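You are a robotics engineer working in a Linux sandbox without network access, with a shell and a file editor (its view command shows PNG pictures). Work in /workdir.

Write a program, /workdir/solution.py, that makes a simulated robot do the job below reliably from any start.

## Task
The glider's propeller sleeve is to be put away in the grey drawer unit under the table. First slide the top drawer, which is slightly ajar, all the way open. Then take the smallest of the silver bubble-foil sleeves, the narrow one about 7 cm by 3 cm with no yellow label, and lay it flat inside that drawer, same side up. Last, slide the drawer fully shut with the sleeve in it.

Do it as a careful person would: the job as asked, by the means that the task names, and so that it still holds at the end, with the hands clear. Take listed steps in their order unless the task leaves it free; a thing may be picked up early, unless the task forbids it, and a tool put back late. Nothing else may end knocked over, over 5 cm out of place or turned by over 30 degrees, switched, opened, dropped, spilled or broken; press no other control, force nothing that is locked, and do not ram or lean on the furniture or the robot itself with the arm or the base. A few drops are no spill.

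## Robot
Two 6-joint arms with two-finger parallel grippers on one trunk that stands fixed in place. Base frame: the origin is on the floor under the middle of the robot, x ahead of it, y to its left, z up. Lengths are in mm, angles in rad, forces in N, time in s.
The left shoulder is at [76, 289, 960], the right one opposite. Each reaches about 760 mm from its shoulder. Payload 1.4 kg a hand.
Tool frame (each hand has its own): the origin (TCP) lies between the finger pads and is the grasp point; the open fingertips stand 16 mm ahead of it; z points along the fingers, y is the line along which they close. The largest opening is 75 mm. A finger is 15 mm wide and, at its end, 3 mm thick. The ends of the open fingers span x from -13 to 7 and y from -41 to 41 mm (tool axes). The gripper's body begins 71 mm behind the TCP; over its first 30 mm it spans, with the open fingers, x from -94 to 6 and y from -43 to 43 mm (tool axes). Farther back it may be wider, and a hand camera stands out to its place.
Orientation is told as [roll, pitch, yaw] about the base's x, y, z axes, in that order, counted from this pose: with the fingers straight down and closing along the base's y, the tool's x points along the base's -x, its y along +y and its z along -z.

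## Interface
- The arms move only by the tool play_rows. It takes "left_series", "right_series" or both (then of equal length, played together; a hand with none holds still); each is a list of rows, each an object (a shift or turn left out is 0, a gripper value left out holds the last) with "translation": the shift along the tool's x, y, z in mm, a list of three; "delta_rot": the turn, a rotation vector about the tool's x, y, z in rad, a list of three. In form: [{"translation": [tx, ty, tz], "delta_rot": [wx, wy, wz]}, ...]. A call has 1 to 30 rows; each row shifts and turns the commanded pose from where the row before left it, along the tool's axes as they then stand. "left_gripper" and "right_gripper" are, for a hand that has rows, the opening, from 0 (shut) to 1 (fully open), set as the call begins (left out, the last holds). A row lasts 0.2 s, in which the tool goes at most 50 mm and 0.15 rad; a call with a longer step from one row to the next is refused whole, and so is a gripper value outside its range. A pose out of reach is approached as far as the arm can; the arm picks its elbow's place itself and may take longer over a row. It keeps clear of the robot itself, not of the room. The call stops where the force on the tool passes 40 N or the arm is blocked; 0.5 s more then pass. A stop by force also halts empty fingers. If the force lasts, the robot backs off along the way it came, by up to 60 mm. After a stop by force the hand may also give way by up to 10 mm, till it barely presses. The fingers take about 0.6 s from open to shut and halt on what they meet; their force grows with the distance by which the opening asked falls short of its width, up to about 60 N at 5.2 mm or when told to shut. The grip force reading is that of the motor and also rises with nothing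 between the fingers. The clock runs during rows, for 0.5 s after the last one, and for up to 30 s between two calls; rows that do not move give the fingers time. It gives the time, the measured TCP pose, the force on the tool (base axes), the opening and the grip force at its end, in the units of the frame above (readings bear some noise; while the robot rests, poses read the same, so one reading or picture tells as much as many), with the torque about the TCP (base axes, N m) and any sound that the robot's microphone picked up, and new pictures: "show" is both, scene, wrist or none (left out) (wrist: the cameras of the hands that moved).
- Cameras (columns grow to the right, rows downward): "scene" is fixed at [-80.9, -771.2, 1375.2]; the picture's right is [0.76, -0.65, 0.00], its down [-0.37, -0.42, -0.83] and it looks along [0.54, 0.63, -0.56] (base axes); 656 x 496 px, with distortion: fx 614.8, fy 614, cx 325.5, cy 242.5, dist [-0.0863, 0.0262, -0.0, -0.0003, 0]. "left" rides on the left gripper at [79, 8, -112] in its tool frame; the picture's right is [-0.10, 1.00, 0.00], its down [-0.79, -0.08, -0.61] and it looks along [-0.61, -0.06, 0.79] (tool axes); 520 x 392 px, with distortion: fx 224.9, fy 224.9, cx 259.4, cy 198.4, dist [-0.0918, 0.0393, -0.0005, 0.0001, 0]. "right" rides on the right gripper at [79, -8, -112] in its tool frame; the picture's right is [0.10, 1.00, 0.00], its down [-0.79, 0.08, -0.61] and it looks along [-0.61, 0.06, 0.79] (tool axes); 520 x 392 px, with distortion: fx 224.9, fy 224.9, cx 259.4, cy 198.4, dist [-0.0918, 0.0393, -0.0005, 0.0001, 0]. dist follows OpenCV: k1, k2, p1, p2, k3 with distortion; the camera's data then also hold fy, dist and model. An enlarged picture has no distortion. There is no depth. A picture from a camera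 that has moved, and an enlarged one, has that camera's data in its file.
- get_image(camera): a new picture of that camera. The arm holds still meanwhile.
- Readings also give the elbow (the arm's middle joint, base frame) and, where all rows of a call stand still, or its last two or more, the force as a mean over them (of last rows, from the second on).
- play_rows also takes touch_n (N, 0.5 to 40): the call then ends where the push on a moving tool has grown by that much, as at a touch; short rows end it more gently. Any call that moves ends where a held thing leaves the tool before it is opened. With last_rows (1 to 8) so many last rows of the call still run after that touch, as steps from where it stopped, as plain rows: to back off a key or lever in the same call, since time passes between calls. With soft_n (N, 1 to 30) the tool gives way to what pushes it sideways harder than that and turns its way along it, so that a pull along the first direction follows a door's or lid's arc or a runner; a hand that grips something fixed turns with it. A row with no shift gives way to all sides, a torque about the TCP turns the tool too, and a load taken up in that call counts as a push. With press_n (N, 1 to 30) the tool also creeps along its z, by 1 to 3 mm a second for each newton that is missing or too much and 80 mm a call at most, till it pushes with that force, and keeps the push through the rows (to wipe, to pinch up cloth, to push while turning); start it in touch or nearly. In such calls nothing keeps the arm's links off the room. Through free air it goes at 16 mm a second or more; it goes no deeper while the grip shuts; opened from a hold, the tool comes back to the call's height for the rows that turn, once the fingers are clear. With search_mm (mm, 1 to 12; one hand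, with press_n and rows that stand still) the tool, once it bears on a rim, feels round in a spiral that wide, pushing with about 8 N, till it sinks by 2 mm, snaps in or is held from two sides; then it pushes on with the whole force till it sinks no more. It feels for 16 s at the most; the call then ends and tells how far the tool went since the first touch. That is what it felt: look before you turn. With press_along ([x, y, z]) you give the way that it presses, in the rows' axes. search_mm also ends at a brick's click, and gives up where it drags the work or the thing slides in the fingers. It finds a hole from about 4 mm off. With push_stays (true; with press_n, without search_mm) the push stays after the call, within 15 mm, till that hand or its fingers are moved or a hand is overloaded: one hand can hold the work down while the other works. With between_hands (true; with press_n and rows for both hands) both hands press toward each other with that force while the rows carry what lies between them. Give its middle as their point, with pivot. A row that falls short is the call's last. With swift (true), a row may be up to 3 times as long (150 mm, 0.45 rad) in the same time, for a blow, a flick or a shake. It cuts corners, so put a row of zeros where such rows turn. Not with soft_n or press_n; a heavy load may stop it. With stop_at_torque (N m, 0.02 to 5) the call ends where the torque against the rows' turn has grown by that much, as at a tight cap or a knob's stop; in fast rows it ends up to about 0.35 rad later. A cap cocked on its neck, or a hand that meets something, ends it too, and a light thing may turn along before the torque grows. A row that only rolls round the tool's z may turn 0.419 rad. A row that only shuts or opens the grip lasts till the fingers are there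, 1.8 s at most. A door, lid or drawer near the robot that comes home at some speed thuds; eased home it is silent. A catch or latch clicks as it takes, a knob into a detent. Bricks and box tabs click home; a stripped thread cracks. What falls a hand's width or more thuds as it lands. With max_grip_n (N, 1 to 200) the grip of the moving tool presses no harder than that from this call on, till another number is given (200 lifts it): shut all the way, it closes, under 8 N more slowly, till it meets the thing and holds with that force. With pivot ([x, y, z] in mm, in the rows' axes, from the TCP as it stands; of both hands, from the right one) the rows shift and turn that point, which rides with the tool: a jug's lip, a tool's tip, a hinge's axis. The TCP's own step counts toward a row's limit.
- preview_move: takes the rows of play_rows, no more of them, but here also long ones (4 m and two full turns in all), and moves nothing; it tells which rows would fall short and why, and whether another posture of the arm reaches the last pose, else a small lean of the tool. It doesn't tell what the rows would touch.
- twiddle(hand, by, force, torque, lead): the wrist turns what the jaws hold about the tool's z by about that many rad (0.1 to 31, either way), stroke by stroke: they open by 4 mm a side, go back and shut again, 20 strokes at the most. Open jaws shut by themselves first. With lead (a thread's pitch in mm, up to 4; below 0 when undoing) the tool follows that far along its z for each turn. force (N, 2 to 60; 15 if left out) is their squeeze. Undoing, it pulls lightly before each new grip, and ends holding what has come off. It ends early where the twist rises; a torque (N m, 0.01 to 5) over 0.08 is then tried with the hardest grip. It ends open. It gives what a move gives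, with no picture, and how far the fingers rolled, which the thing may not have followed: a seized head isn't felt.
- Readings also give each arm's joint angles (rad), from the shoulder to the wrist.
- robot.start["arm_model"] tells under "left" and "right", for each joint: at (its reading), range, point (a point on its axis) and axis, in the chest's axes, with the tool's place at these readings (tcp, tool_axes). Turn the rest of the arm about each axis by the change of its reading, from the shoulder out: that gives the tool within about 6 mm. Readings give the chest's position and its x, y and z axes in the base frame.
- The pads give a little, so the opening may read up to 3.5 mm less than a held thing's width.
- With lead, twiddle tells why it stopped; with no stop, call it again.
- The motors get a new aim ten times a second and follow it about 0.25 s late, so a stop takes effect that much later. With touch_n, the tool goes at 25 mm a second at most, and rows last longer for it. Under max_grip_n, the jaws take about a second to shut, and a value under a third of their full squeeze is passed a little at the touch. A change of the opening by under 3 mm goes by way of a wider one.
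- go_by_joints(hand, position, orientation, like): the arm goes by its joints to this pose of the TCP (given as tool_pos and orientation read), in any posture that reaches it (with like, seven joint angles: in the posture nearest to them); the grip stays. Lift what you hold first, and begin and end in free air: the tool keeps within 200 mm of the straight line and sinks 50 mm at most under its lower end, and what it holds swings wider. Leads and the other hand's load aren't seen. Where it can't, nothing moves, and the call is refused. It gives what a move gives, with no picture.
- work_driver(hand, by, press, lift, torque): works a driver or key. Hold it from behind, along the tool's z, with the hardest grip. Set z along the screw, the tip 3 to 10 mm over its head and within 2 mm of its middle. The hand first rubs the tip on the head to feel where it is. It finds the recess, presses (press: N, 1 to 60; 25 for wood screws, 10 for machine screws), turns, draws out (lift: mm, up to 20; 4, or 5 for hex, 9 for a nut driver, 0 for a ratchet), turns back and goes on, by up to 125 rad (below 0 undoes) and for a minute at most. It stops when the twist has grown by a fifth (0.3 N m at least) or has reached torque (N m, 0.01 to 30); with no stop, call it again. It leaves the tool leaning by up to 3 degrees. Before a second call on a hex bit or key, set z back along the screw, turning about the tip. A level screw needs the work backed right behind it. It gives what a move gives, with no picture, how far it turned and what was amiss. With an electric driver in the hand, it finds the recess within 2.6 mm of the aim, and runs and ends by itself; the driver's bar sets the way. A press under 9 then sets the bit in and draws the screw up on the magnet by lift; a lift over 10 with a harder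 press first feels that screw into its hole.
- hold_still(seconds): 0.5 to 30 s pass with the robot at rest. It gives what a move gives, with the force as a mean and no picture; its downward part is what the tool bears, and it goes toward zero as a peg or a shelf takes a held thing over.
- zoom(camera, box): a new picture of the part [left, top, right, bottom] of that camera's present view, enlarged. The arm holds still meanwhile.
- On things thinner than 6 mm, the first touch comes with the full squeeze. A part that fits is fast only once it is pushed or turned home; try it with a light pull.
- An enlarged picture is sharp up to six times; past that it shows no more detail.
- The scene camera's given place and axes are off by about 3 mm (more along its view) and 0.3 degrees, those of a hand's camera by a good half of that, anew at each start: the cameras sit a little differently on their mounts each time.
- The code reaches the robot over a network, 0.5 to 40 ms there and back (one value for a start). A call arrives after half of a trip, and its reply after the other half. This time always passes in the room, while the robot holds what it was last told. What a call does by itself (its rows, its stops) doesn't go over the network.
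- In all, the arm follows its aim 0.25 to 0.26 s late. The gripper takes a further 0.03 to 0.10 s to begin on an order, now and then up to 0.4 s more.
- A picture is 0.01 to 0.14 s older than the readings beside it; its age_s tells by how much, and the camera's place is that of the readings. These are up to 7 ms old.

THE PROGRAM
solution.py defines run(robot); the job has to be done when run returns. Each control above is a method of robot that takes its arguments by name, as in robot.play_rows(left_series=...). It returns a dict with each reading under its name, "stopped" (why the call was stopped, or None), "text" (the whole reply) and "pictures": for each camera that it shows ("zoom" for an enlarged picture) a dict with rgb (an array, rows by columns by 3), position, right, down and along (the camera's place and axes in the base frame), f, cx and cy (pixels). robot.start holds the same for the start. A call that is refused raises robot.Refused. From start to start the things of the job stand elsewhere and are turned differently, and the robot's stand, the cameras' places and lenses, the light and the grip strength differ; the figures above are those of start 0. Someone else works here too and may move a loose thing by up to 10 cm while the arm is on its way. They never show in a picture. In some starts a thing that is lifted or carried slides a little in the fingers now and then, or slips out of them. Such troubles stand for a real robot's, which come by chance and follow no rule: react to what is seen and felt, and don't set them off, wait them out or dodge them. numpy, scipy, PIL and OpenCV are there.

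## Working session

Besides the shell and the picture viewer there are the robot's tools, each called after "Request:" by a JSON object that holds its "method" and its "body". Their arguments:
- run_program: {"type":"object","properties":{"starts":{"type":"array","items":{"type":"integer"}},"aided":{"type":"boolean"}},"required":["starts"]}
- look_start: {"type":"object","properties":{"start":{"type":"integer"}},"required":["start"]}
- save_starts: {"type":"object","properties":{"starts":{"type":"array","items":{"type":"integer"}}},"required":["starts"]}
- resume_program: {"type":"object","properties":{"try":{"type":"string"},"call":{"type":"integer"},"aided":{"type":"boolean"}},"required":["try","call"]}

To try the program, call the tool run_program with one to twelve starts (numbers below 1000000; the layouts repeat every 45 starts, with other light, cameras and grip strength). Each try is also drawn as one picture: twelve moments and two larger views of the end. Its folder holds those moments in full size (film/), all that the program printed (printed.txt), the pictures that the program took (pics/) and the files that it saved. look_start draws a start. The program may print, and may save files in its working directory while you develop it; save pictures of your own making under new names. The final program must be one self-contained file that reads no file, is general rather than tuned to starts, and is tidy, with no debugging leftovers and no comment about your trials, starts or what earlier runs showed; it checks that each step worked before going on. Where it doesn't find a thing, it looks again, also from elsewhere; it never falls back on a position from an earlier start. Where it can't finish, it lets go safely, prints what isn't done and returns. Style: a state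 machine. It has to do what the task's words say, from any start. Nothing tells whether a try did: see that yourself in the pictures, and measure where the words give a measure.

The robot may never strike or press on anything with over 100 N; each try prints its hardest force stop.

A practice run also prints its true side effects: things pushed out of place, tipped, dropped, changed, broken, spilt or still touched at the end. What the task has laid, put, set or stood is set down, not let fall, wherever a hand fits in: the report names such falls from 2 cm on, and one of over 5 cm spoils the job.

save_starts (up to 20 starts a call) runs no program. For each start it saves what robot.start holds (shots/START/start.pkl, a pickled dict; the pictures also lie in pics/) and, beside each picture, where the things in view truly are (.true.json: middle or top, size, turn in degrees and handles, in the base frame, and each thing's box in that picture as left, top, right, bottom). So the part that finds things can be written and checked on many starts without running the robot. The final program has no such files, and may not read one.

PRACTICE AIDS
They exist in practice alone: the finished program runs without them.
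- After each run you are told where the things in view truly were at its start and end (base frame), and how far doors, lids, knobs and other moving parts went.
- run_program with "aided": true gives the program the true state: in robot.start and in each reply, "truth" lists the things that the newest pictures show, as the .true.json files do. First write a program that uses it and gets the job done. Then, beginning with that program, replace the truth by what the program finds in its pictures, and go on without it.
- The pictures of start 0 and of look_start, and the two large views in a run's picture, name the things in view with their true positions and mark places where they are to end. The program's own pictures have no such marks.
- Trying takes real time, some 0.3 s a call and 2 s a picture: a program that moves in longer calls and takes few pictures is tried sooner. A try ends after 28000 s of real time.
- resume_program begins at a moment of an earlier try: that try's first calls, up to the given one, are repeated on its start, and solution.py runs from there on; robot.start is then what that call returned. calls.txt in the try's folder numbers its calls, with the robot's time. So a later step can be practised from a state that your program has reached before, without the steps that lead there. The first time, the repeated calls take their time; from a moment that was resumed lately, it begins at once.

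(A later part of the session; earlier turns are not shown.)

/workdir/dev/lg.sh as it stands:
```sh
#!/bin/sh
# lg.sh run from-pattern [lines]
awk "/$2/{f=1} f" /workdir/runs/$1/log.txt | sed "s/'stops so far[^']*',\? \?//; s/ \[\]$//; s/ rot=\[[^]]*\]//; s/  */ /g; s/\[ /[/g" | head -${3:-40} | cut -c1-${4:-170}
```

```bash
cd /workdir/dev; ./lg.sh 022_start2 "== lay_down" 200 230 | grep -v " 1r " | head -48; ./lg.sh 022_start20 "== approach" 9; ./lg.sh 022_start6 "== approach" 9;  ./lg.sh 022_start20 "== open_d" 60 250 | grep -B3 -A5 "out of reach"
```

```text
== lay_down slid 445
 plan_carry 70 spots; [286.7 148. 594.8] head -0 pitch 50 roll 0
 29r l t=144.0 p=[534.1 -38.8 644.7] err=[-0.6 -1.7 4.9] F=[-6.5 4.8 3.7] w=22.1 gf=10.1 
 6r l t=146.2 p=[539.1 -44.4 606.1] err=[4.4 -7.3 11.3] F=[0.8 -1.2 0.2] w=12.7 gf=0.2 ['stopped in row 6 (left hand): the held thing left the tool; the commanded pose is now the measured one']
== search_drawer slid 445
 10r l t=149.6 p=[387. -105.2 803.4] err=[1.9 0.1 -7.5] F=[-0.2 0.8 -0.2] w=74.5 gf=0.2 
 pic 96 search_drawer ['left'] ([554.0, -37.0, 583.0], -162.0, 0) 445.0
 match_sleeve 0.79 [567.4 -43.1 582. ] 15 elev 45
== approach slid 445
 plan_grasp right [564.3 -43.9 594.9] head 15 pitch 62 roll 0
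 20r l t=155.6 p=[145.4 300.2 988.8] err=[3.5 0.3 1.8] F=[1.4 -3. 1.6] w=74.5 gf=0.0 
 25r r t=161.2 p=[571.6 -43. 643.7] err=[7.3 0.9 6.8] F=[-10.9 -6. 4.8] w=55.9 gf=0.1 
 pic 99 approach ['right'] ([554.0, -37.0, 583.0], -162.0, 0) 445.0
 match_sleeve 0.72 [549.4 -43.1 582. ] 15 elev 50
 fuse [549.4 -43.1 582. ]
== touch_down slid 445
 7r r t=164.3 p=[551.1 -43.5 601.9] err=[4.8 0.4 7. ] F=[-6. -3.9 4.3] w=55.9 gf=0.0 
 pic 105 touch_down ['right'] ([554.0, -37.0, 583.0], -162.0, 0) 444.8
 match_sleeve 0.64 [700.9 -221.6 582. ] 157 elev 14
== pick_up slid 445
 8r r t=173.5 p=[559.6 -39.6 592.3] err=[13.3 4.3 12.4] F=[-0.5 -0.9 2.5] w=23.5 gf=11.8 
 6r r t=175.2 p=[550.9 -44.4 632.3] err=[4.6 -0.5 -4.6] F=[9.5 5.1 -7.1] w=23.5 gf=12.0 
== lay_down slid 445
 plan_carry 70 spots; [289.7 146.1 595.4] head 15 pitch 62 roll 0
 2r r t=177.2 p=[545.3 -38.8 647.2] err=[7.6 0.2 6.8] F=[-6. -3.2 2.8] w=23.5 gf=12.2 
 6r r t=178.9 p=[544.2 -38.9 603.8] err=[6.5 0.1 8.4] F=[-4.4 -3.5 4. ] w=23.5 gf=12.0 
 3r r t=183.8 p=[555.1 -30.2 592.1] err=[17.4 8.8 21.7] F=[-4.4 -1.8 5.7] w=49.4 gf=0.2 
 10r r t=186.4 p=[542.4 -37.2 660.7] err=[4.7 1.8 -4.7] F=[5.4 2.2 -3.6] w=49.7 gf=0.1 
 pic 118 lay_down ['right'] ([550.0, -30.0, 583.0], 191.0, 0) 444.5
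 match_sleeve 0.78 [546.4 -35.6 582. ] 15 elev 48
== shut_drawer slid 445
 plan_stroke panel right 445->65 False head 30 pitch 25 roll 90
 30r r t=194.8 p=[214.9 -417.9 596.5] err=[-12.5 -15.6 -16.3] F=[1.9 0.5 4. ] w=0.0 gf=44.9 
 2r r t=195.9 p=[232.3 -402.3 614. ] err=[4.9 -0. 1.2] F=[1.6 0.5 3.6] w=0.0 gf=44.4 
 4r r t=197.2 p=[265.8 -396.9 610.3] err=[3.4 5.4 -2.5] F=[-1.4 -1. -1.5] w=0.0 gf=44.6 
 28r r t=198.1 p=[269.5 -397.6 605.6] err=[-372.9 4.7 -7.2] F=[-3.9 -2.3 -1.9] w=13.8 gf=0.1 ['stopped in row 2 (right hand): the force on the tool passed its limit at 40 N (the readings are from after the stop); the commanded pos
 3r r t=201.3 p=[237.8 -398.7 611.7] err=[3.3 -1.1 6.1] F=[0.6 1.9 2.8] w=0.0 gf=0.1
== shut_drawer slid 441
 plan_stroke panel right 441->61 False head 30 pitch 25 roll 90
 2r r t=203.3 p=[230.8 -400. 611.6] err=[-0.3 2.3 -1.2] F=[1. 1.5 -0.2] w=0.0 gf=0.0
 4r r t=204.6 p=[263.5 -400.4 610.3] err=[-2.6 1.9 -2.5] F=[-0.1 -1.6 -3.2] w=0.0 gf=0.1
 28r r t=210.7 p=[633.5 -401.7 602.2] err=[-12.6 0.6 -10.6] F=[-17. 3.5 8.6] w=0.0 gf=0.1
 3r r t=213.3 p=[600. -398.9 603.8] err=[-2.3 3.4 -9. ] F=[6. -1.6 -6. ] w=0.0 gf=0.0
== shut_drawer slid 71
 plan_stroke panel right 71->0 True head -0 pitch 25 roll 90
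 7r r t=215.9 p=[595. -394.7 603.8] err=[-4.1 0.4 -9. ] F=[2.3 -2.1 -3.3] w=0.0 gf=0.1
 4r r t=217.2 p=[637. -397. 621.] err=[2.9 -1.9 8.2] F=[-5.9 0.9 4.3] w=0.0 gf=0.1
 3r r t=218.3 p=[675.4 -397.4 620.3] err=[2. -2.3 7.5] F=[-11.4 0.9 9.3] w=0.0 gf=0.5
== approach slid 445
 plan_grasp None
 plan_rake None
 plan_grasp left [751.9 19.4 810.7] head -7 pitch 14 roll 0
 26r l t=82.0 p=[747.5 20.9 896.1] err=[-4.4 1.5 1.4] F=[-14.3 7. 1.5] w=74.6 gf=0.1 
 pic 47 approach ['scene'] ([761.0, 18.0, 804.0], 27.0, 0) 445.0
 match_sleeve 0.05 [660. 30.1 804.5] 128 elev 63
 pic 48 approach ['left'] ([761.0, 18.0, 804.0], 27.0, 0) 445.0
 match_sleeve 0.47 [898.6 10. 804.5] 0 elev 9
== approach slid 445
 plan_grasp None
 plan_rake None
 plan_grasp right [755.7 -18.7 810.7] head 15 pitch 14 roll 0
 26r r t=82.5 p=[754.8 -21.1 900.6] err=[-0.9 -2.4 5.9] F=[-2.4 0. 1.2] w=74.9 gf=0.1 
 pic 48 approach ['scene'] ([763.0, -16.0, 804.0], 168.0, 0) 445.0
 match_sleeve 0.55 [790.1 -24.5 804.5] -23 elev 64
 pic 49 approach ['right'] ([763.0, -16.0, 804.0], 168.0, 0) 445.0
 match_sleeve 0.50 [785.8 -30.8 804.5] -8 elev 16
 1r l t=59.9 p=[436.8 194.1 626.4] err=[20.5 -16.6 3.4] F=[5.8 -8.5 -4. ] w=12.0 gf=23.5 
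 1r l t=60.6 p=[436.2 194.5 626.3] err=[22.7 -19. 3.3] F=[8.6 -10. -8.9] w=12.0 gf=23.7 
 1r l t=61.4 p=[436.5 191.6 625.9] err=[8.4 -7.3 2.9] F=[-3. -0.1 3.8] w=12.2 gf=24.5 
 1r l t=62.9 p=[436.8 191.2 626.3] err=[8.7 -7.7 3.3] F=[1.5 -0.7 -1. ] w=65.5 gf=0.1 ["left hand out of reach, approached as far as the arm can: row 1 (row 1: the arm can't take that pose from this posture; short by 0.0 mm and 0.052 rad)"]
 5r l t=64.5 p=[404.4 222.4 679.1] err=[-7.6 6.5 -7.8] F=[3.3 -1.7 -5.8] w=65.5 gf=0.0 
== inspect_drawer slid 445
 17r l t=69.3 p=[340. -46.1 857.5] err=[-1.1 -0.5 2.5] F=[0.9 -1.5 0.8] w=74.6 gf=0.2 
 pic 43 inspect_drawer ['left'] ([761.0, 18.0, 804.0], 27.0, 0) 445.0
== find_sleeve slid 445
```

```bash
cd /workdir/dev; ls; wc -l p_*.py; cat p_model.py p_motion.py
```

```text
aid.py
dbg.py
e1.py
e2.py
e3.py
e4.py
geo1.py
geo2.py
geo3.py
geo4.py
geo5.py
geo6.py
k0.py
kin.py
lg.sh
lib.py
mk.sh
mont.py
mot.py
p_main.py
p_model.py
p_motion.py
p_plan.py
p_vision.py
t_carry.py
t_desk.py
t_feas.py
t_floor.py
t_hold.py
t_lay.py
t_plan.py
t_sl.py
t_turn.py
util.py
vw.py
x1.py
x2.py
x3.py
x4.py
  291 p_main.py
  235 p_model.py
  146 p_motion.py
  204 p_plan.py
  305 p_vision.py
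 1181 total
"""Put the propeller sleeve away in the top drawer under the table.

A state machine: find the table and the drawer, open the drawer, pick the sleeve up (turning it
or bringing it nearer first where no grasp reaches it), lay it in the drawer, shut the drawer.
Lengths are in mm and angles in rad.
"""
import contextlib
import itertools
from collections import Counter, namedtuple

import cv2
import numpy as np
from scipy.spatial.transform import Rotation

HANDS = ("left", "right")
UP = np.array([0.0, 0.0, 1.0])

# The furniture, in the desk frame: the origin is on the floor under the middle of the handle of
# the shut top drawer, x points into the drawer unit, y to the left, z up.
TABLE_Z = 800.0
TABLE_FRONT, TABLE_LEFT = -32.0, 420.0
HANDLE_Z, HANDLE_HALF = 601.0, 98.0
LOWER_HANDLES_Z = (488.0, 375.0, 262.0)
PANEL_X, PANEL_Z, PANEL_HALF = (31.0, 50.0), (547.0, 657.0), 275.0
WALL_Y, WALL_TOP = 237.0, 635.0
FLOOR_Z, FLOOR_X, FLOOR_HALF = 578.0, (66.0, 524.0), 230.0
AJAR, TRAVEL = 40.0, 445.0
SLEEVE_LENGTH, SLEEVE_WIDTH, SLEEVE_HEIGHT = 73.0, 24.0, 9.0

# The robot.
UPPER_ARM, FOREARM, ELBOW_BEND, WRIST_LINK = 264.0, 252.2, 0.2401, 73.7
TOOL_LENGTH, TOOL_OFFSET, TIP = 166.3, 44.2, 16.0
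JOINT_MIN = np.array([-2.58, -1.536, 0.035, -1.536, 0.035, -2.059])
JOINT_MAX = np.array([2.58, 2.059, 3.054, 1.536, 3.107, 2.059])
FULL_OPENING = 75.0
STAND = [((-80, -430, 798), (170, 430, 860)), ((-80, -80, 0), (80, 80, 800)),
         ((-260, -45, 860), (10, 45, 1700))]
CAMERA, CAMERA_ALONG, CAMERA_DOWN = np.array([[79, 0, -112], [-0.61, 0, 0.79], [-0.79, 0, -0.61]])
FINGERS_DOWN = np.diag([-1.0, 1.0, -1.0])
PARKED = np.array([0.0, -0.95, 2.3, 1.4, 1.57, 0.0])
STAND_OFF, LIFT, PINCH = 70.0, 42.0, 13.0
CELL, RIM = 1.5, 28

Stroke = namedtuple("Stroke", "score kind hand p R back opening end last")
Sighting = namedtuple("Sighting", "score centre axis eye")
Touch = namedtuple("Touch", "score hand p R rise opening pull")


class Trouble(Exception):
    """A step could not be done."""


# ------------------------------------------------------------------------------------ geometry

def unit(v):
    v = np.asarray(v, float)
    return v / np.linalg.norm(v, axis=-1, keepdims=True)


def dot(a, b):
    return (a * b).sum(-1)


def level(angle):
    """The level unit vector with this heading."""
    angle = np.asarray(angle, float)
    return np.stack([np.cos(angle), np.sin(angle), np.zeros_like(angle)], -1)


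def heading_of(v):
    return np.arctan2(v[..., 1], v[..., 0])


def wrap(angle, period=2 * np.pi):
    return (angle + period / 2) % period - period / 2


def turn(axis, angle):
    return Rotation.from_rotvec(np.asarray(axis) * np.asarray(angle)[..., None]).as_matrix()


def attitude(heading, pitch, roll=0.0):
    """Tool axes: fingers pointing along heading, pitch below level; at roll 0 the jaws close level."""
    heading, pitch, roll = np.broadcast_arrays(heading, pitch, roll)
    z = np.cos(pitch)[..., None] * level(heading) - np.sin(pitch)[..., None] * UP
    y = level(heading + np.pi / 2)
    x = np.cross(y, z)
    c, s = np.cos(roll)[..., None], np.sin(roll)[..., None]
    return np.stack([c * x + s * y, c * y - s * x, z], -1)


def grid(*axes):
    """All combinations of the values, one flat array for each axis."""
    return [a.ravel() for a in np.meshgrid(*axes, indexing="ij")]


def degrees(first, last, step):
    return np.radians(np.arange(first, last + 1e-6, step))


def arm_root(hand):
    return np.array([60.0, 300.0 if hand == "left" else -300.0, 960.0])


def inverse(hand, p, R):
    """Joint angles (in the right arm's signs) and the reach to spare, for tool poses."""
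    x, z = R[..., 0], R[..., 2]
    wrist = p - TOOL_OFFSET * x - TOOL_LENGTH * z - arm_root(hand)
    q1 = heading_of(wrist)
    out, side = level(q1), level(q1 + np.pi / 2)
    lean = wrap(np.arctan2(dot(z, out), z[..., 2]) - 2.6) + 2.6
    link = np.sin(lean)[..., None] * out + np.cos(lean)[..., None] * UP
    r = dot(wrist, out) - 20 - WRIST_LINK * np.sin(lean)
    h = wrist[..., 2] - WRIST_LINK * np.cos(lean)
    span = np.hypot(r, h)
    bend = np.arccos(np.clip((span ** 2 - UPPER_ARM ** 2 - FOREARM ** 2) / (2 * UPPER_ARM * FOREARM), -1, 1))
    q2 = np.arctan2(r, h) - np.arctan2(FOREARM * np.sin(bend), UPPER_ARM + FOREARM * np.cos(bend))
    q3 = bend + ELBOW_BEND
    q5 = np.pi / 2 + np.arcsin(np.clip(dot(z, side), -1, 1))
    back = np.cross(side, link)
    q6 = np.arctan2(dot(np.cross(back, x), z), dot(back, x))
    return np.stack([q1, q2, q3, lean - q2 - q3, q5, q6], -1), UPPER_ARM + FOREARM - span


def forward(hand, q):
    """Tool pose and the spheres (centres, radii) that cover the arm's links, for joint angles."""
    q1, q2, q3, q4, q5, q6 = np.moveaxis(np.asarray(q, float), -1, 0)
    out, side = level(q1), level(q1 + np.pi / 2)

    def along(lean):
        return np.sin(lean)[..., None] * out + np.cos(lean)[..., None] * UP

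    shoulder = arm_root(hand) + 20 * out
    elbow = shoulder + UPPER_ARM * along(q2)
    knuckle = elbow + 60 * along(q2 + q3 - np.pi / 2)
    wrist = elbow + FOREARM * along(q2 + q3 - ELBOW_BEND)
    link = along(q2 + q3 + q4)
    pivot = wrist + WRIST_LINK * link
    back = np.cross(side, link)
    z = np.sin(q5)[..., None] * link - np.cos(q5)[..., None] * side
    x = np.cos(q6)[..., None] * back + np.sin(q6)[..., None] * np.cross(z, back)
    R = np.stack([x, np.cross(z, x), z], -1)
    spheres = [(shoulder + t * (elbow - shoulder), 36) for t in (0.2, 0.35, 0.5, 0.65, 0.8)]
    spheres += [(knuckle + t * (wrist - knuckle), 32) for t in (0.2, 0.35, 0.5, 0.65, 0.8)]
    spheres += [(elbow, 48), (knuckle, 45), (wrist, 40), (wrist + 35 * link, 38), (pivot - 55 * back, 36)]
    centres = np.stack([c for c, _ in spheres], -2)
    return pivot + TOOL_LENGTH * z + TOOL_OFFSET * x, R, centres, np.array([r for _, r in spheres], float)


def hand_spheres(opening):
    """Spheres (x, y, z, radius in tool axes) that cover the fingers, and the rest of the hand."""
    fingers, body = [], []
    for s in (-1, 1):
        for z, thick, xs in ((16, 3, (-6, 7)), (-8, 6, (-22, 7)), (-33, 14, (-42, -18, 7))):
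            fingers += [(x, s * (opening / 2 + thick), z, 0) for x in xs]
        body += [(x, s * (opening / 2 + 22), z, 0) for z, x in
                 ((-52, -62), (-52, -28), (-52, 8), (-60, -94), (-74, -94), (-74, -44), (-74, 8))]
        body += [(x, s * 43, z, 0) for x in (-94, -44, 9) for z in (-75, -93)]
    body += [(-94, 0, -62, 0), (-80, 0, -105, 20), (9, 0, -80, 0)]
    body += [(-44, 0, z, 30) for z in (-110, -135, -160, -180)]
    body += [(x, 0, -128, 7) for x in (0, 18, 36, 54, 72)] + [(91, 0, -127, 19)]
    return np.array(fingers, float), np.array(body, float)


def box_gap(points, boxes):
    """Signed distance from each point to the nearest of the boxes (low corner, high corner)."""
    gap = np.full(points.shape[:-1], 1e4)
    for low, high in boxes:
        d = np.maximum(np.subtract(low, points), np.subtract(points, high))
        outside = np.maximum(d, 0)
        gap = np.minimum(gap, np.sqrt(dot(outside, outside)) + np.minimum(d.max(-1), 0))
    return gap


def parked_box(hand):
    """The space that the other arm takes up while it is parked."""
    y = -arm_root(hand)[1]
    return (-200, y - 62, 960), (240, y + 62, 1300)


class Desk:
    """Where the table with its drawer unit stands, and what an arm has to keep clear of."""

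    def __init__(self, origin, yaw):
        self.origin, self.yaw = np.array([origin[0], origin[1], 0.0]), yaw
        self.axes = turn(UP, yaw)
        self.inward = self.axes[:, 0]

    def to_base(self, local):
        return np.asarray(local, float) @ self.axes.T + self.origin

    def to_local(self, point):
        return (np.asarray(point, float) - self.origin) @ self.axes

    def fixed_boxes(self):
        return [((TABLE_FRONT, -2500, TABLE_Z - 40), (1200, TABLE_LEFT, TABLE_Z)),
                ((-5, -2500, 680), (1200, 395, TABLE_Z - 40)),
                ((-10, 315, 0), (70, 395, 760)),
                ((PANEL_X[0], -290, 0), (600, 290, 545)),
                ((PANEL_X[1], -290, 0), (600, 290, 680)),
                ((-7, -HANDLE_HALF, 250), (31, HANDLE_HALF, 495)),
                ((260, -2500, TABLE_Z), (1200, TABLE_LEFT, TABLE_Z + 100)),
                ((-2000, 700, 0), (1200, 1400, 1000))]

    @staticmethod
    def drawer_boxes():
        """The top drawer, shut: panel, box front, two walls, floor with what lies on it, handle."""
        return [((PANEL_X[0], -PANEL_HALF, PANEL_Z[0]), (PANEL_X[1], PANEL_HALF, PANEL_Z[1])),
                ((PANEL_X[1], -WALL_Y, 560), (FLOOR_X[0], WALL_Y, WALL_TOP)),
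                ((PANEL_X[1], FLOOR_HALF, 560), (FLOOR_X[1], WALL_Y + 7, WALL_TOP)),
                ((PANEL_X[1], -WALL_Y - 7, 560), (FLOOR_X[1], -FLOOR_HALF, WALL_TOP)),
                ((PANEL_X[1], -WALL_Y, 555), (FLOOR_X[1], WALL_Y, FLOOR_Z)),
                ((-6, -HANDLE_HALF, HANDLE_Z - 6), (6, HANDLE_HALF, HANDLE_Z + 6))]

    def gap(self, points, slid):
        """How far sets of points are from the furniture and the robot's stand, the drawer slid out so far."""
        local = self.to_local(points)
        shift = np.asarray(slid, float)[..., None, None] * np.array([1.0, 0, 0])
        gap = np.minimum(box_gap(local, self.fixed_boxes()), box_gap(local + shift, self.drawer_boxes()))
        return np.minimum(gap, box_gap(points, STAND))

    def clearance(self, hand, q, opening, slid, fingers=True):
        """The least distance between the arm at q and the room or itself."""
        p, R, centres, radii = forward(hand, q)
        tips, body = hand_spheres(opening)
        spheres = np.vstack([tips, body]) if fingers else body
        points = np.concatenate([centres, p[..., None, :] + spheres[:, :3] @ np.swapaxes(R, -1, -2)], -2)
        radii = np.concatenate([radii, spheres[:, 3]])
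        gap = np.minimum(self.gap(points, slid), box_gap(points, [parked_box(hand)]))
        own = np.linalg.norm(points[..., -7:, None, :] - centres[..., None, :11, :], axis=-1) - radii[:11]
        return np.minimum((gap - radii).min(-1), (own.min(-1) - radii[-7:]).min(-1))


def joint_margin(q):
    return np.minimum(q - JOINT_MIN, JOINT_MAX - q).min(-1)


# -------------------------------------------------------------------------------------- motion

def line(start, goal, step):
    """Evenly spaced joint angles from start to goal, both included."""
    return np.linspace(start, goal, int(np.ceil(np.abs(goal - start).max() / step)) + 2)


def find_route(start, goal, clearance, rng):
    """Joint-space waypoints from start to goal that keep clear: two trees grow toward each other."""
    ends = np.array([start, goal])
    at_ends = clearance(ends)

    def free(a, b, margin):
        path = line(a, b, 0.03)
        away = np.abs(path[:, None] - ends).max(-1)
        need = np.minimum(margin, (at_ends - 3 + 40 * away).min(-1))
        return bool((clearance(path) >= need).all())

    for margin in (30, 20, 12):
        if free(start, goal, margin):
            return [start, goal]
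        trees = [[(start, None)], [(goal, None)]]
        for step in range(500):
            grown, other = trees[step % 2], trees[1 - step % 2]
            aim = start + rng.random() * (goal - start) + rng.normal(size=6) * 0.55
            aim = np.clip(aim, JOINT_MIN + 0.1, JOINT_MAX - 0.1)
            aim[2] = max(aim[2], ELBOW_BEND + 0.4)
            near = min(grown, key=lambda node: np.linalg.norm(node[0] - aim))
            new = near[0] + (aim - near[0]) * min(1, 0.5 / np.linalg.norm(aim - near[0]))
            if not free(near[0], new, margin):
                continue
            grown.append((new, near))
            meet = min(other, key=lambda node: np.linalg.norm(node[0] - new))
            if not free(new, meet[0], margin):
                continue
            halves = [[], []]
            for half, node in zip(halves, (grown[-1], meet)):
                while node:
                    half.append(node[0])
                    node = node[1]
            path = halves[step % 2][::-1] + halves[1 - step % 2]
            path = [q for a, b in zip(path, path[1:]) for q in line(a, b, 0.25)[:-1]] + [goal]
            route, here = [start], 0
            while here < len(path) - 1:
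                here = next(k for k in range(len(path) - 1, here, -1)
                            if k == here + 1 or free(path[here], path[k], margin))
                route.append(path[here])
            return route
    raise Trouble("no clear way for the arm")


class Arm:
    """One arm: its readings (p, R, width) and the pose it was last told to take (aim_p, aim_R)."""

    def __init__(self, robot, hand):
        self.robot, self.hand = robot, hand
        self.clicked = False
        self.read(robot.start)
        self.aim_p, self.aim_R = self.p, self.R
        self.aim_known = True
        self.opening = self.width

    def read(self, reply):
        self.reply = reply
        self.p = np.array(reply[self.hand + "_tool_pos"], float)
        self.R = Rotation.from_euler("xyz", reply[self.hand + "_orientation"]).as_matrix() @ FINGERS_DOWN
        self.width = reply[self.hand + "_grip_width"]
        self.force = np.array(reply[self.hand + "_ft_force"], float)
        self.clicked |= "click" in reply.get("text", "")

    def joints(self):
        return inverse(self.hand, self.aim_p, self.aim_R)[0]

    def play(self, rows, opening=None, **options):
        """Play the rows; False if the robot stopped or fell short."""
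        if opening is not None:
            self.opening = opening
            options[self.hand + "_gripper"] = float(np.clip(opening / FULL_OPENING, 0, 1))
        self.read(self.robot.play_rows(**{self.hand + "_series": rows}, **options))
        return not self.reply["stopped"] and "out of reach" not in self.reply["text"]

    def follow(self, poses, speed=35.0, **options):
        """Go through the poses on straight lines, speed mm a row at most; False if stopped."""
        rows, p, R = [], self.aim_p, self.aim_R
        for goal_p, goal_R in poses:
            twist = Rotation.from_matrix(R.T @ goal_R).as_rotvec()
            count = max(1, int(np.ceil(max(np.linalg.norm(goal_p - p) / speed, np.linalg.norm(twist) / 0.13))))
            for _ in range(count):
                rows.append({"translation": (R.T @ (goal_p - p) / count).tolist(),
                             "delta_rot": (twist / count).tolist()})
                R = R @ Rotation.from_rotvec(twist / count).as_matrix()
            p, R = goal_p, goal_R
        self.aim_p, self.aim_R = p, R
        for first in range(0, len(rows), 30):
            if not self.play(rows[first:first + 30], **options):
                self.lose_aim()
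                return False
        return True

    def lose_aim(self):
        self.aim_p, self.aim_R, self.aim_known = self.p, self.R, False

    def shift(self, by, speed=35.0, **options):
        return self.follow([(self.aim_p + by, self.aim_R)], speed, **options)

    def grip(self, opening, rows=1, **options):
        return self.follow([(self.aim_p, self.aim_R)] * rows, opening=opening, **options)

    def creep(self, way, limit, step, until_click=False):
        """Go on in short steps until the tool no longer follows; False if nothing is met."""
        forces, stalls = [self.force], 0
        for _ in range(int(limit / step)):
            if until_click and self.clicked:
                return True
            before = self.p
            if not self.shift(step * way):
                return bool(self.reply["stopped"])
            followed = dot(self.p - before, way) / step
            rise = self.force - np.median(forces, axis=0)
            pushed = np.linalg.norm(rise) * (dot(rise, way) < 0)
            stalls = stalls + 1 if followed < 0.33 else 0
            if stalls * step >= 8 or (pushed > 9 and followed < 0.7 and len(forces) > 1):
                return True
            forces.append(self.force)
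        return False

    def restate_aim(self):
        """After a stop, tell the arm the pose it stands in, so that rows count from a known one."""
        if not self.aim_known:
            angles = Rotation.from_matrix(self.aim_R @ FINGERS_DOWN).as_euler("xyz")
            self.read(self.robot.go_by_joints(hand=self.hand, position=self.aim_p.tolist(),
                                              orientation=angles.tolist()))
            self.aim_known = True

    def travel(self, route, opening=None):
        """Follow joint-space waypoints; False if stopped."""
        path = np.vstack([line(a, b, 0.02)[1:] for a, b in zip(route, route[1:])])
        p, R = forward(self.hand, path)[:2]
        poses, last_p, last_q = [], self.aim_p, route[0]
        for k, q in enumerate(path):
            if k == len(path) - 1 or np.linalg.norm(p[k] - last_p) > 28 or np.abs(q - last_q).max() > 0.09:
                poses.append((p[k], R[k]))
                last_p, last_q = p[k], q
        return self.follow(poses, 48.0, opening=opening)
```

```bash
cd /workdir/dev; cat p_vision.py
```

```text
# -------------------------------------------------------------------------------------- vision

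def project(picture, points):
    """Pixel places of base-frame points; nan for those behind the camera or far out of view."""
    ray = np.asarray(points, float) - picture["position"]
    depth = ray @ picture["along"]
    depth = np.where(depth > 5, depth, np.nan)
    x, y = ray @ picture["right"] / depth, ray @ picture["down"] / depth
    r2 = np.where(x * x + y * y < 3, x * x + y * y, np.nan)
    k1, k2, p1, p2, k3 = picture.get("dist", np.zeros(5))
    gain = 1 + r2 * (k1 + r2 * (k2 + r2 * k3))
    u = x * gain + 2 * p1 * x * y + p2 * (r2 + 2 * x * x)
    v = y * gain + 2 * p2 * x * y + p1 * (r2 + 2 * y * y)
    return np.stack([picture["f"] * u + picture["cx"], picture.get("fy", picture["f"]) * v + picture["cy"]], -1)


def sample(picture, points, image=None):
    """The picture's values at a 2-D array of points, and which of the points are in view."""
    image = picture["rgb"].astype(np.float32) if image is None else image
    uv = np.nan_to_num(project(picture, points), nan=-9).astype(np.float32)
    seen = (uv >= 0).all(-1) & (uv[..., 0] <= image.shape[1] - 1) & (uv[..., 1] <= image.shape[0] - 1)
    if "blind" in picture:
        seen &= cv2.remap(picture["blind"], uv[..., 0], uv[..., 1], cv2.INTER_NEAREST) == 0
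    return cv2.remap(image, uv[..., 0], uv[..., 1], cv2.INTER_LINEAR), seen


def plane(xs, ys, z):
    """A map of points on a level plane: x runs down the rows, y along the columns."""
    x, y = np.meshgrid(xs, ys, indexing="ij")
    return np.stack([x, y, np.full_like(x, z, dtype=float)], -1)


def yellowness(rgb):
    return np.maximum(np.minimum(rgb[..., 0], 1.35 * rgb[..., 1]) - rgb[..., 2], 0).astype(np.float32)


def find_corner(picture):
    """The front left corner of the cardboard-covered table top, roughly: (Desk, strength)."""
    yellow = yellowness(picture["rgb"].astype(np.float32))
    yellow = np.clip(yellow / np.percentile(yellow, 90), 0.35, 1)
    xs, ys = np.arange(200, 1300, 8.0), np.arange(-900, 900, 8.0)
    best = (0.0, None)
    for yaw in degrees(-75, 75, 2.5):
        axes = turn(UP, yaw)
        value, seen = sample(picture, plane(xs, ys, TABLE_Z) @ axes.T, yellow)

        def mean(rows, columns):
            """Mean over a rectangle whose place is counted in cells from each cell."""
            def total(a):
                sums = cv2.integral(np.pad(a.astype(np.float32), 80))
                i, j = np.ogrid[80:80 + len(xs), 80:80 + len(ys)]
                return (sums[i + rows[1], j + columns[1]] - sums[i + rows[0], j + columns[1]]
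                        - sums[i + rows[1], j + columns[0]] + sums[i + rows[0], j + columns[0]])
            count = total(seen)
            return np.where(count > 20, total(value * seen) / np.maximum(count, 1), np.nan)

        front = mean((0, 4), (-70, 0)) - mean((-4, 0), (-70, 0))
        left = mean((0, 32), (-4, 0)) - mean((0, 32), (0, 4))
        inside = mean((0, 32), (-60, 0)) - mean((-24, -8), (-60, 0))
        score = np.nan_to_num(np.maximum(front, 0) * np.maximum(left, 0) * np.maximum(inside, 0))
        i, j = np.unravel_index(score.argmax(), score.shape)
        if score[i, j] > best[0]:
            origin = axes @ [xs[i] - 4 - TABLE_FRONT, ys[j] - 4 - TABLE_LEFT, 0]
            best = (score[i, j], Desk(origin, yaw))
    return best[1], best[0]


def edge_points(picture, points):
    """Along each row of points, which runs off the table top: the column where the top ends."""
    rgb, seen = sample(picture, points)
    bright = cv2.GaussianBlur(np.log(rgb[..., 0] + rgb[..., 1] + 20), (0, 0), 1.2)
    drop = bright[:, :-4] - bright[:, 4:]
    yellow = yellowness(rgb)[:, :-4]
    drop *= (yellow > 0.55 * np.median(yellow[:, :10])) & seen[:, :-4] & seen[:, 4:]
    strong = drop > np.maximum(0.6 * drop.max(1, keepdims=True), 0.08)
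    peak = strong & (drop >= np.roll(drop, 1, 1)) & (drop >= np.roll(drop, -1, 1))
    rows = np.flatnonzero(peak.any(1))
    return rows, peak.argmax(1)[rows] + 2.0


def consensus_line(t, s, slopes):
    """The line s = a + b t that the most points lie on: a, b and how many do."""
    if len(t) < 8:
        return 0.0, 0.0, 0
    rest = s - slopes[:, None] * t
    near = np.abs(rest[:, :, None] - rest[:, None, :]) < 2.5
    i, j = np.unravel_index(near.sum(-1).argmax(), rest.shape)
    on = near[i, j]
    b, a = np.polyfit(t[on], s[on], 1) if len(slopes) > 1 else (slopes[0], rest[0, on].mean())
    return a, b, int(on.sum())


def find_desk(picture):
    """The desk frame from the table top's front and left edges, or None."""
    desk, strength = find_corner(picture)
    if strength < 0.004:
        return None
    for reach in (45, 20):
        across = np.arange(-reach, reach + 1.0)
        along = np.arange(TABLE_LEFT - 900, TABLE_LEFT - 15, 6.0)
        rows, at = edge_points(picture, desk.to_base(plane(TABLE_FRONT - across, along, TABLE_Z).swapaxes(0, 1)))
        shift, slope, front_count = consensus_line(along[rows], reach - at, np.linspace(-0.08, 0.08, 65))
        yaw = desk.yaw - np.arctan(slope)
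        desk = Desk(desk.to_base([TABLE_FRONT + shift, 0, 0]) - TABLE_FRONT * level(yaw), yaw)
        along = np.arange(TABLE_FRONT + 10, TABLE_FRONT + 280, 4.0)
        rows, at = edge_points(picture, desk.to_base(plane(along, TABLE_LEFT + across, TABLE_Z)))
        shift, _, left_count = consensus_line(along[rows], at - reach, np.zeros(1))
        desk = Desk(desk.to_base([0, shift, 0]), yaw)
    return desk if front_count >= 35 and left_count >= 15 else None


def hide_arms(picture, arms):
    """Mark the part of a scene picture that the arms cover."""
    blind = np.zeros(picture["rgb"].shape[:2], np.uint8)
    for arm in arms:
        p, R, centres, radii = forward(arm.hand, inverse(arm.hand, arm.p, arm.R)[0])
        spheres = np.vstack(hand_spheres(arm.width))
        centres, radii = np.vstack([centres, p + spheres[:, :3] @ R.T]), np.r_[radii, spheres[:, 3]] + 16
        sizes = picture["f"] * radii / ((centres - picture["position"]) @ picture["along"])
        for middle, size in zip(project(picture, centres), sizes):
            if np.isfinite(middle).all():
                cv2.circle(blind, middle.round().astype(int).tolist(), int(size), 1, -1)
    return dict(picture, blind=blind)


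def hide_hand(picture, arm):
    """Mark the part of a hand camera's picture that its own fingers and gripper cover."""
    blind = np.zeros(picture["rgb"].shape[:2], np.uint8)
    for side in (-1, 1):
        corners = [(x, side * (arm.width / 2 + y), z) for z, xs, ys in ((18, (-7, 8), (-2, 5)), (-58, (-50, 12), (-2, 30)))
                   for x in xs for y in ys]
        outline = project(picture, arm.p + np.array(corners) @ arm.R.T)
        cv2.fillConvexPoly(blind, cv2.convexHull(outline.round().astype(np.int32)), 1)
    blind[int(project(picture, arm.p - 52 * arm.R[:, 2])[1]):] = 1
    return dict(picture, blind=blind)


def patch(desk, low, high, z):
    """A map of base-frame points over a level rectangle of the desk frame and a rim round it."""
    xs, ys = (np.arange(low[k] - RIM * CELL, high[k] + (RIM + 1) * CELL, CELL) for k in (0, 1))
    return desk.to_base(plane(xs, ys, z))


def blur(values, seen, size):
    """The mean of the seen values round each cell, within about size mm."""
    weight = seen.astype(np.float32)
    return (cv2.GaussianBlur(values * weight, (0, 0), size / CELL)
            / (cv2.GaussianBlur(weight, (0, 0), size / CELL) + 1e-3))


def distance_to(mask):
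    """How far each cell is from the nearest marked one."""
    return cv2.distanceTransform((~mask).astype(np.uint8), cv2.DIST_L2, 5) * CELL


def glitter(rgb, seen):
    """How much the brightness varies within a few millimetres of each cell."""
    light = np.log(rgb.sum(-1) + 30)
    return np.sqrt(np.maximum(blur(light ** 2, seen, 3) - blur(light, seen, 3) ** 2, 0))


def match_sleeve(picture, desk, points, likeness, seen):
    """Where a patch of the sleeve's size stands out most in the likeness map (0 to 1): Sighting."""
    offsets = plane(*[np.arange(-36, 37) * CELL] * 2, 0)[..., :2]
    sight = (points[len(points) // 2, points.shape[1] // 2] - picture["position"]) @ desk.axes
    smear = np.clip(sight[:2] / sight[2] * SLEEVE_HEIGHT / 2, -25, 25)
    weight = seen.astype(np.float32)
    inner = np.pad(np.ones(np.subtract(seen.shape, 2 * RIM), bool), RIM)
    best = None
    for angle in degrees(0, 172.5, 7.5):
        half_axes = turn(UP, angle)[:2, :2] * [SLEEVE_LENGTH / 2, SLEEVE_WIDTH / 2]
        shape = half_axes @ half_axes.T + np.outer(smear, smear)

        def within(margin):
            return dot(offsets @ np.linalg.inv(shape + margin ** 2 * np.eye(2)), offsets) < 1

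        def mean(kernel):
            kernel = (kernel / kernel.sum()).astype(np.float32)
            share = cv2.filter2D(weight, -1, kernel, borderType=cv2.BORDER_CONSTANT)
            total = cv2.filter2D(likeness * weight, -1, kernel, borderType=cv2.BORDER_CONSTANT)
            return total / np.maximum(share, 0.05), share

        inside, share = mean(within(0))
        around, known = mean(within(25) & ~within(10))
        score = (inside - 1.3 * around) * np.clip(share / 0.85, 0, 1) - 0.4 * np.maximum(0.85 - known, 0)
        score[~inner] = -1
        cell = np.unravel_index(score.argmax(), score.shape)
        if best is None or score[cell] > best.score:
            best = Sighting(score[cell], points[cell], desk.yaw + angle, picture["position"])
    return best


def find_on_table(picture, desk, low, high):
    """The sleeve between these corners (desk frame): a small grey, glittering thing on cardboard."""
    low, high = np.maximum(low[:2], [TABLE_FRONT - 15, -900]), np.minimum(high[:2], [900, TABLE_LEFT + 15])
    points = patch(desk, low, high, TABLE_Z + SLEEVE_HEIGHT / 2)
    rgb, seen = sample(picture, points)
    if seen.sum() < 1500:
        return None
    smooth = cv2.GaussianBlur(rgb, (0, 0), 1.2 / CELL)
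    blueness = smooth[..., 2] / (smooth[..., 0] + 1)
    cardboard = np.percentile(blueness[seen], 25)
    grey = np.clip(((blueness - cardboard) / max(1 - cardboard, 0.2) - 0.12) / 0.25, 0, 1)
    light = np.log(rgb.sum(-1) + 30)
    dim = np.median(light[seen & (grey < 0.5)]) - blur(light, seen, 4)
    likeness = grey * np.clip((0.65 - dim) / 0.3, 0, 1) * np.clip(glitter(rgb, seen) / 0.08, 0.3, 1)
    return match_sleeve(picture, desk, points, likeness.astype(np.float32), seen)


def fuse(close, far):
    """One sighting from a hand camera's and the scene camera's: a flat view tells range poorly."""
    if close is None or far is None or np.linalg.norm(close.centre - far.centre) > 50:
        return close or far
    ray = close.centre - close.eye
    ahead = unit(ray * [1, 1, 0])
    doubt = (5 * dot(ray, ahead) / ray[2]) ** 2
    return close._replace(centre=close.centre + doubt / (doubt + 12 ** 2) * dot(far.centre - close.centre, ahead) * ahead)


def find_ridge(picture, middle, along, across, plain):
    """How far from middle, along across, a bright bar or wall top runs; None if none is seen.

    Beyond it, for plain mm, everything has to be darker.
    """
    t, s = np.arange(-50, 51, 2.0)[:, None, None], np.arange(-56, 57 + plain)[None, :, None]
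    best = (0.1, None)
    for slope in np.linspace(-0.12, 0.12, 9):
        rgb, seen = sample(picture, middle + t * along + (s + slope * t) * across)
        count = seen.sum(0)
        light = np.where(count > 8, (np.log(rgb.sum(-1) + 30) * seen).sum(0) / np.maximum(count, 1), np.nan)
        flank = np.convolve(light, np.ones(5) / 5, "same")
        for k in range(16, 97):
            core = light[k - 5:k + 6].mean()
            steps = core - flank[k - 10], core - flank[k + 10:k + 10 + plain].max()
            score = 2 * min(steps) + 0.5 * max(steps)
            if score > best[0]:
                best = (score, k - 56.0)
    return best[1]


class Floor:
    """The open drawer's floor as one picture shows it."""

    def __init__(self, picture, desk, slid):
        self.picture, self.desk, self.slid = picture, desk, slid
        self.points = patch(desk, (FLOOR_X[0] - slid, -FLOOR_HALF), (FLOOR_X[1] - slid, FLOOR_HALF), FLOOR_Z + 4)
        self.rgb, self.seen = sample(picture, self.points)
        self.light = np.log(self.rgb[..., 1] + 10)
        smooth = np.where(self.seen, blur(self.light, self.seen, 1.5), 0).astype(np.float32)
        disc = cv2.getStructuringElement(cv2.MORPH_ELLIPSE, (31, 31))
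        self.dark = cv2.morphologyEx(smooth, cv2.MORPH_BLACKHAT, disc) * self.seen

    def free_spots(self):
        """Points of the floor with room for the sleeve, and how much room each has."""
        local = self.desk.to_local(self.points)
        inside = (np.abs(local[..., 1]) < FLOOR_HALF) & (local[..., 0] > FLOOR_X[0] - self.slid)
        white = self.light > np.percentile(self.light * self.seen, 95) - 1.2
        room = np.minimum(distance_to(~inside | (self.dark > 0.35)), 1.4 * distance_to(~(self.seen & white)))
        free = ((room > 52) & (local[..., 0] < TABLE_FRONT - 85))[::14, ::14]
        return self.points[::14, ::14][free] - 4 * UP, room[::14, ::14][free]

    def match(self, likeness):
        return match_sleeve(self.picture, self.desk, self.points, likeness.astype(np.float32), self.seen)

    def find_sleeve(self):
        """The sleeve with its bubbles up: a patch that is speckled every way."""
        along_x, along_y = np.gradient(self.light)
        xx, xy, yy = (blur(a, self.seen, 4) for a in (along_x ** 2, along_x * along_y, along_y ** 2))
        speckle = np.sqrt(np.maximum((xx + yy) / 2 - np.hypot((xx - yy) / 2, xy), 0))
        return self.match(np.clip((speckle - 0.02) / 0.02, 0, 1) * np.clip(blur(self.dark, self.seen, 4) / 0.2, 0, 1))

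    def find_new_thing(self, before):
        """A patch of the sleeve's size that wasn't there before."""
        new = distance_to(before.dark > 0.35) > 22
        return self.match(new * np.clip((blur(self.dark, self.seen, 2) - 0.12) / 0.2, 0, 1))


def true_turn(picture, desk):
    """The small rotation (base frame) that sets a hand camera's picture square with the room's straight edges."""
    grey = np.clip(64 * np.log(picture["rgb"].mean(-1) / 6 + 1), 0, 255).astype(np.uint8)
    lines = cv2.createLineSegmentDetector().detect(grey)[0]
    if lines is None:
        return np.eye(3)
    ends = lines.reshape(-1, 2, 2).astype(float)
    length = np.linalg.norm(ends[:, 0] - ends[:, 1], axis=-1)
    column, row = np.clip(ends.mean(1), 0, np.array(grey.shape[::-1]) - 1).astype(int).T
    keep = (length > 14) & (cv2.dilate(picture["blind"], np.ones((13, 13)))[row, column] == 0)
    if keep.sum() < 8:
        return np.eye(3)
    lens = np.array([[picture["f"], 0, picture["cx"]], [0, picture["fy"], picture["cy"]], [0, 0, 1]])
    flat = cv2.undistortPoints(ends[keep].reshape(-1, 1, 2), lens, np.array(picture["dist"])).reshape(-1, 2, 2)
    rays = flat @ np.array([picture["right"], picture["down"]]) + picture["along"]
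    normals, weight = unit(np.cross(rays[:, 0], rays[:, 1])) @ desk.axes, np.minimum(length[keep], 90) / 30
    turns = np.stack(grid(*[degrees(-10, 10, 1)] * 3), -1)
    misses = np.abs(normals + np.cross(turns[:, None], normals)).min(-1)
    rotation = Rotation.from_rotvec(turns[(np.exp(-(misses / 0.02) ** 2) @ weight - 60 * dot(turns, turns)).argmax()])
    for spread in (0.025, 0.018, 0.012, 0.012):
        turned = rotation.apply(normals)
        axes = np.eye(3)[np.abs(turned).argmin(-1)]
        miss, slope = dot(turned, axes), np.cross(turned, axes)
        trust = slope.T * weight * np.exp(-(miss / spread) ** 2)
        rotation = Rotation.from_rotvec(-np.linalg.solve(trust @ slope + 0.1 * np.eye(3), trust @ miss)) * rotation
    return desk.axes @ rotation.as_matrix() @ desk.axes.T
```

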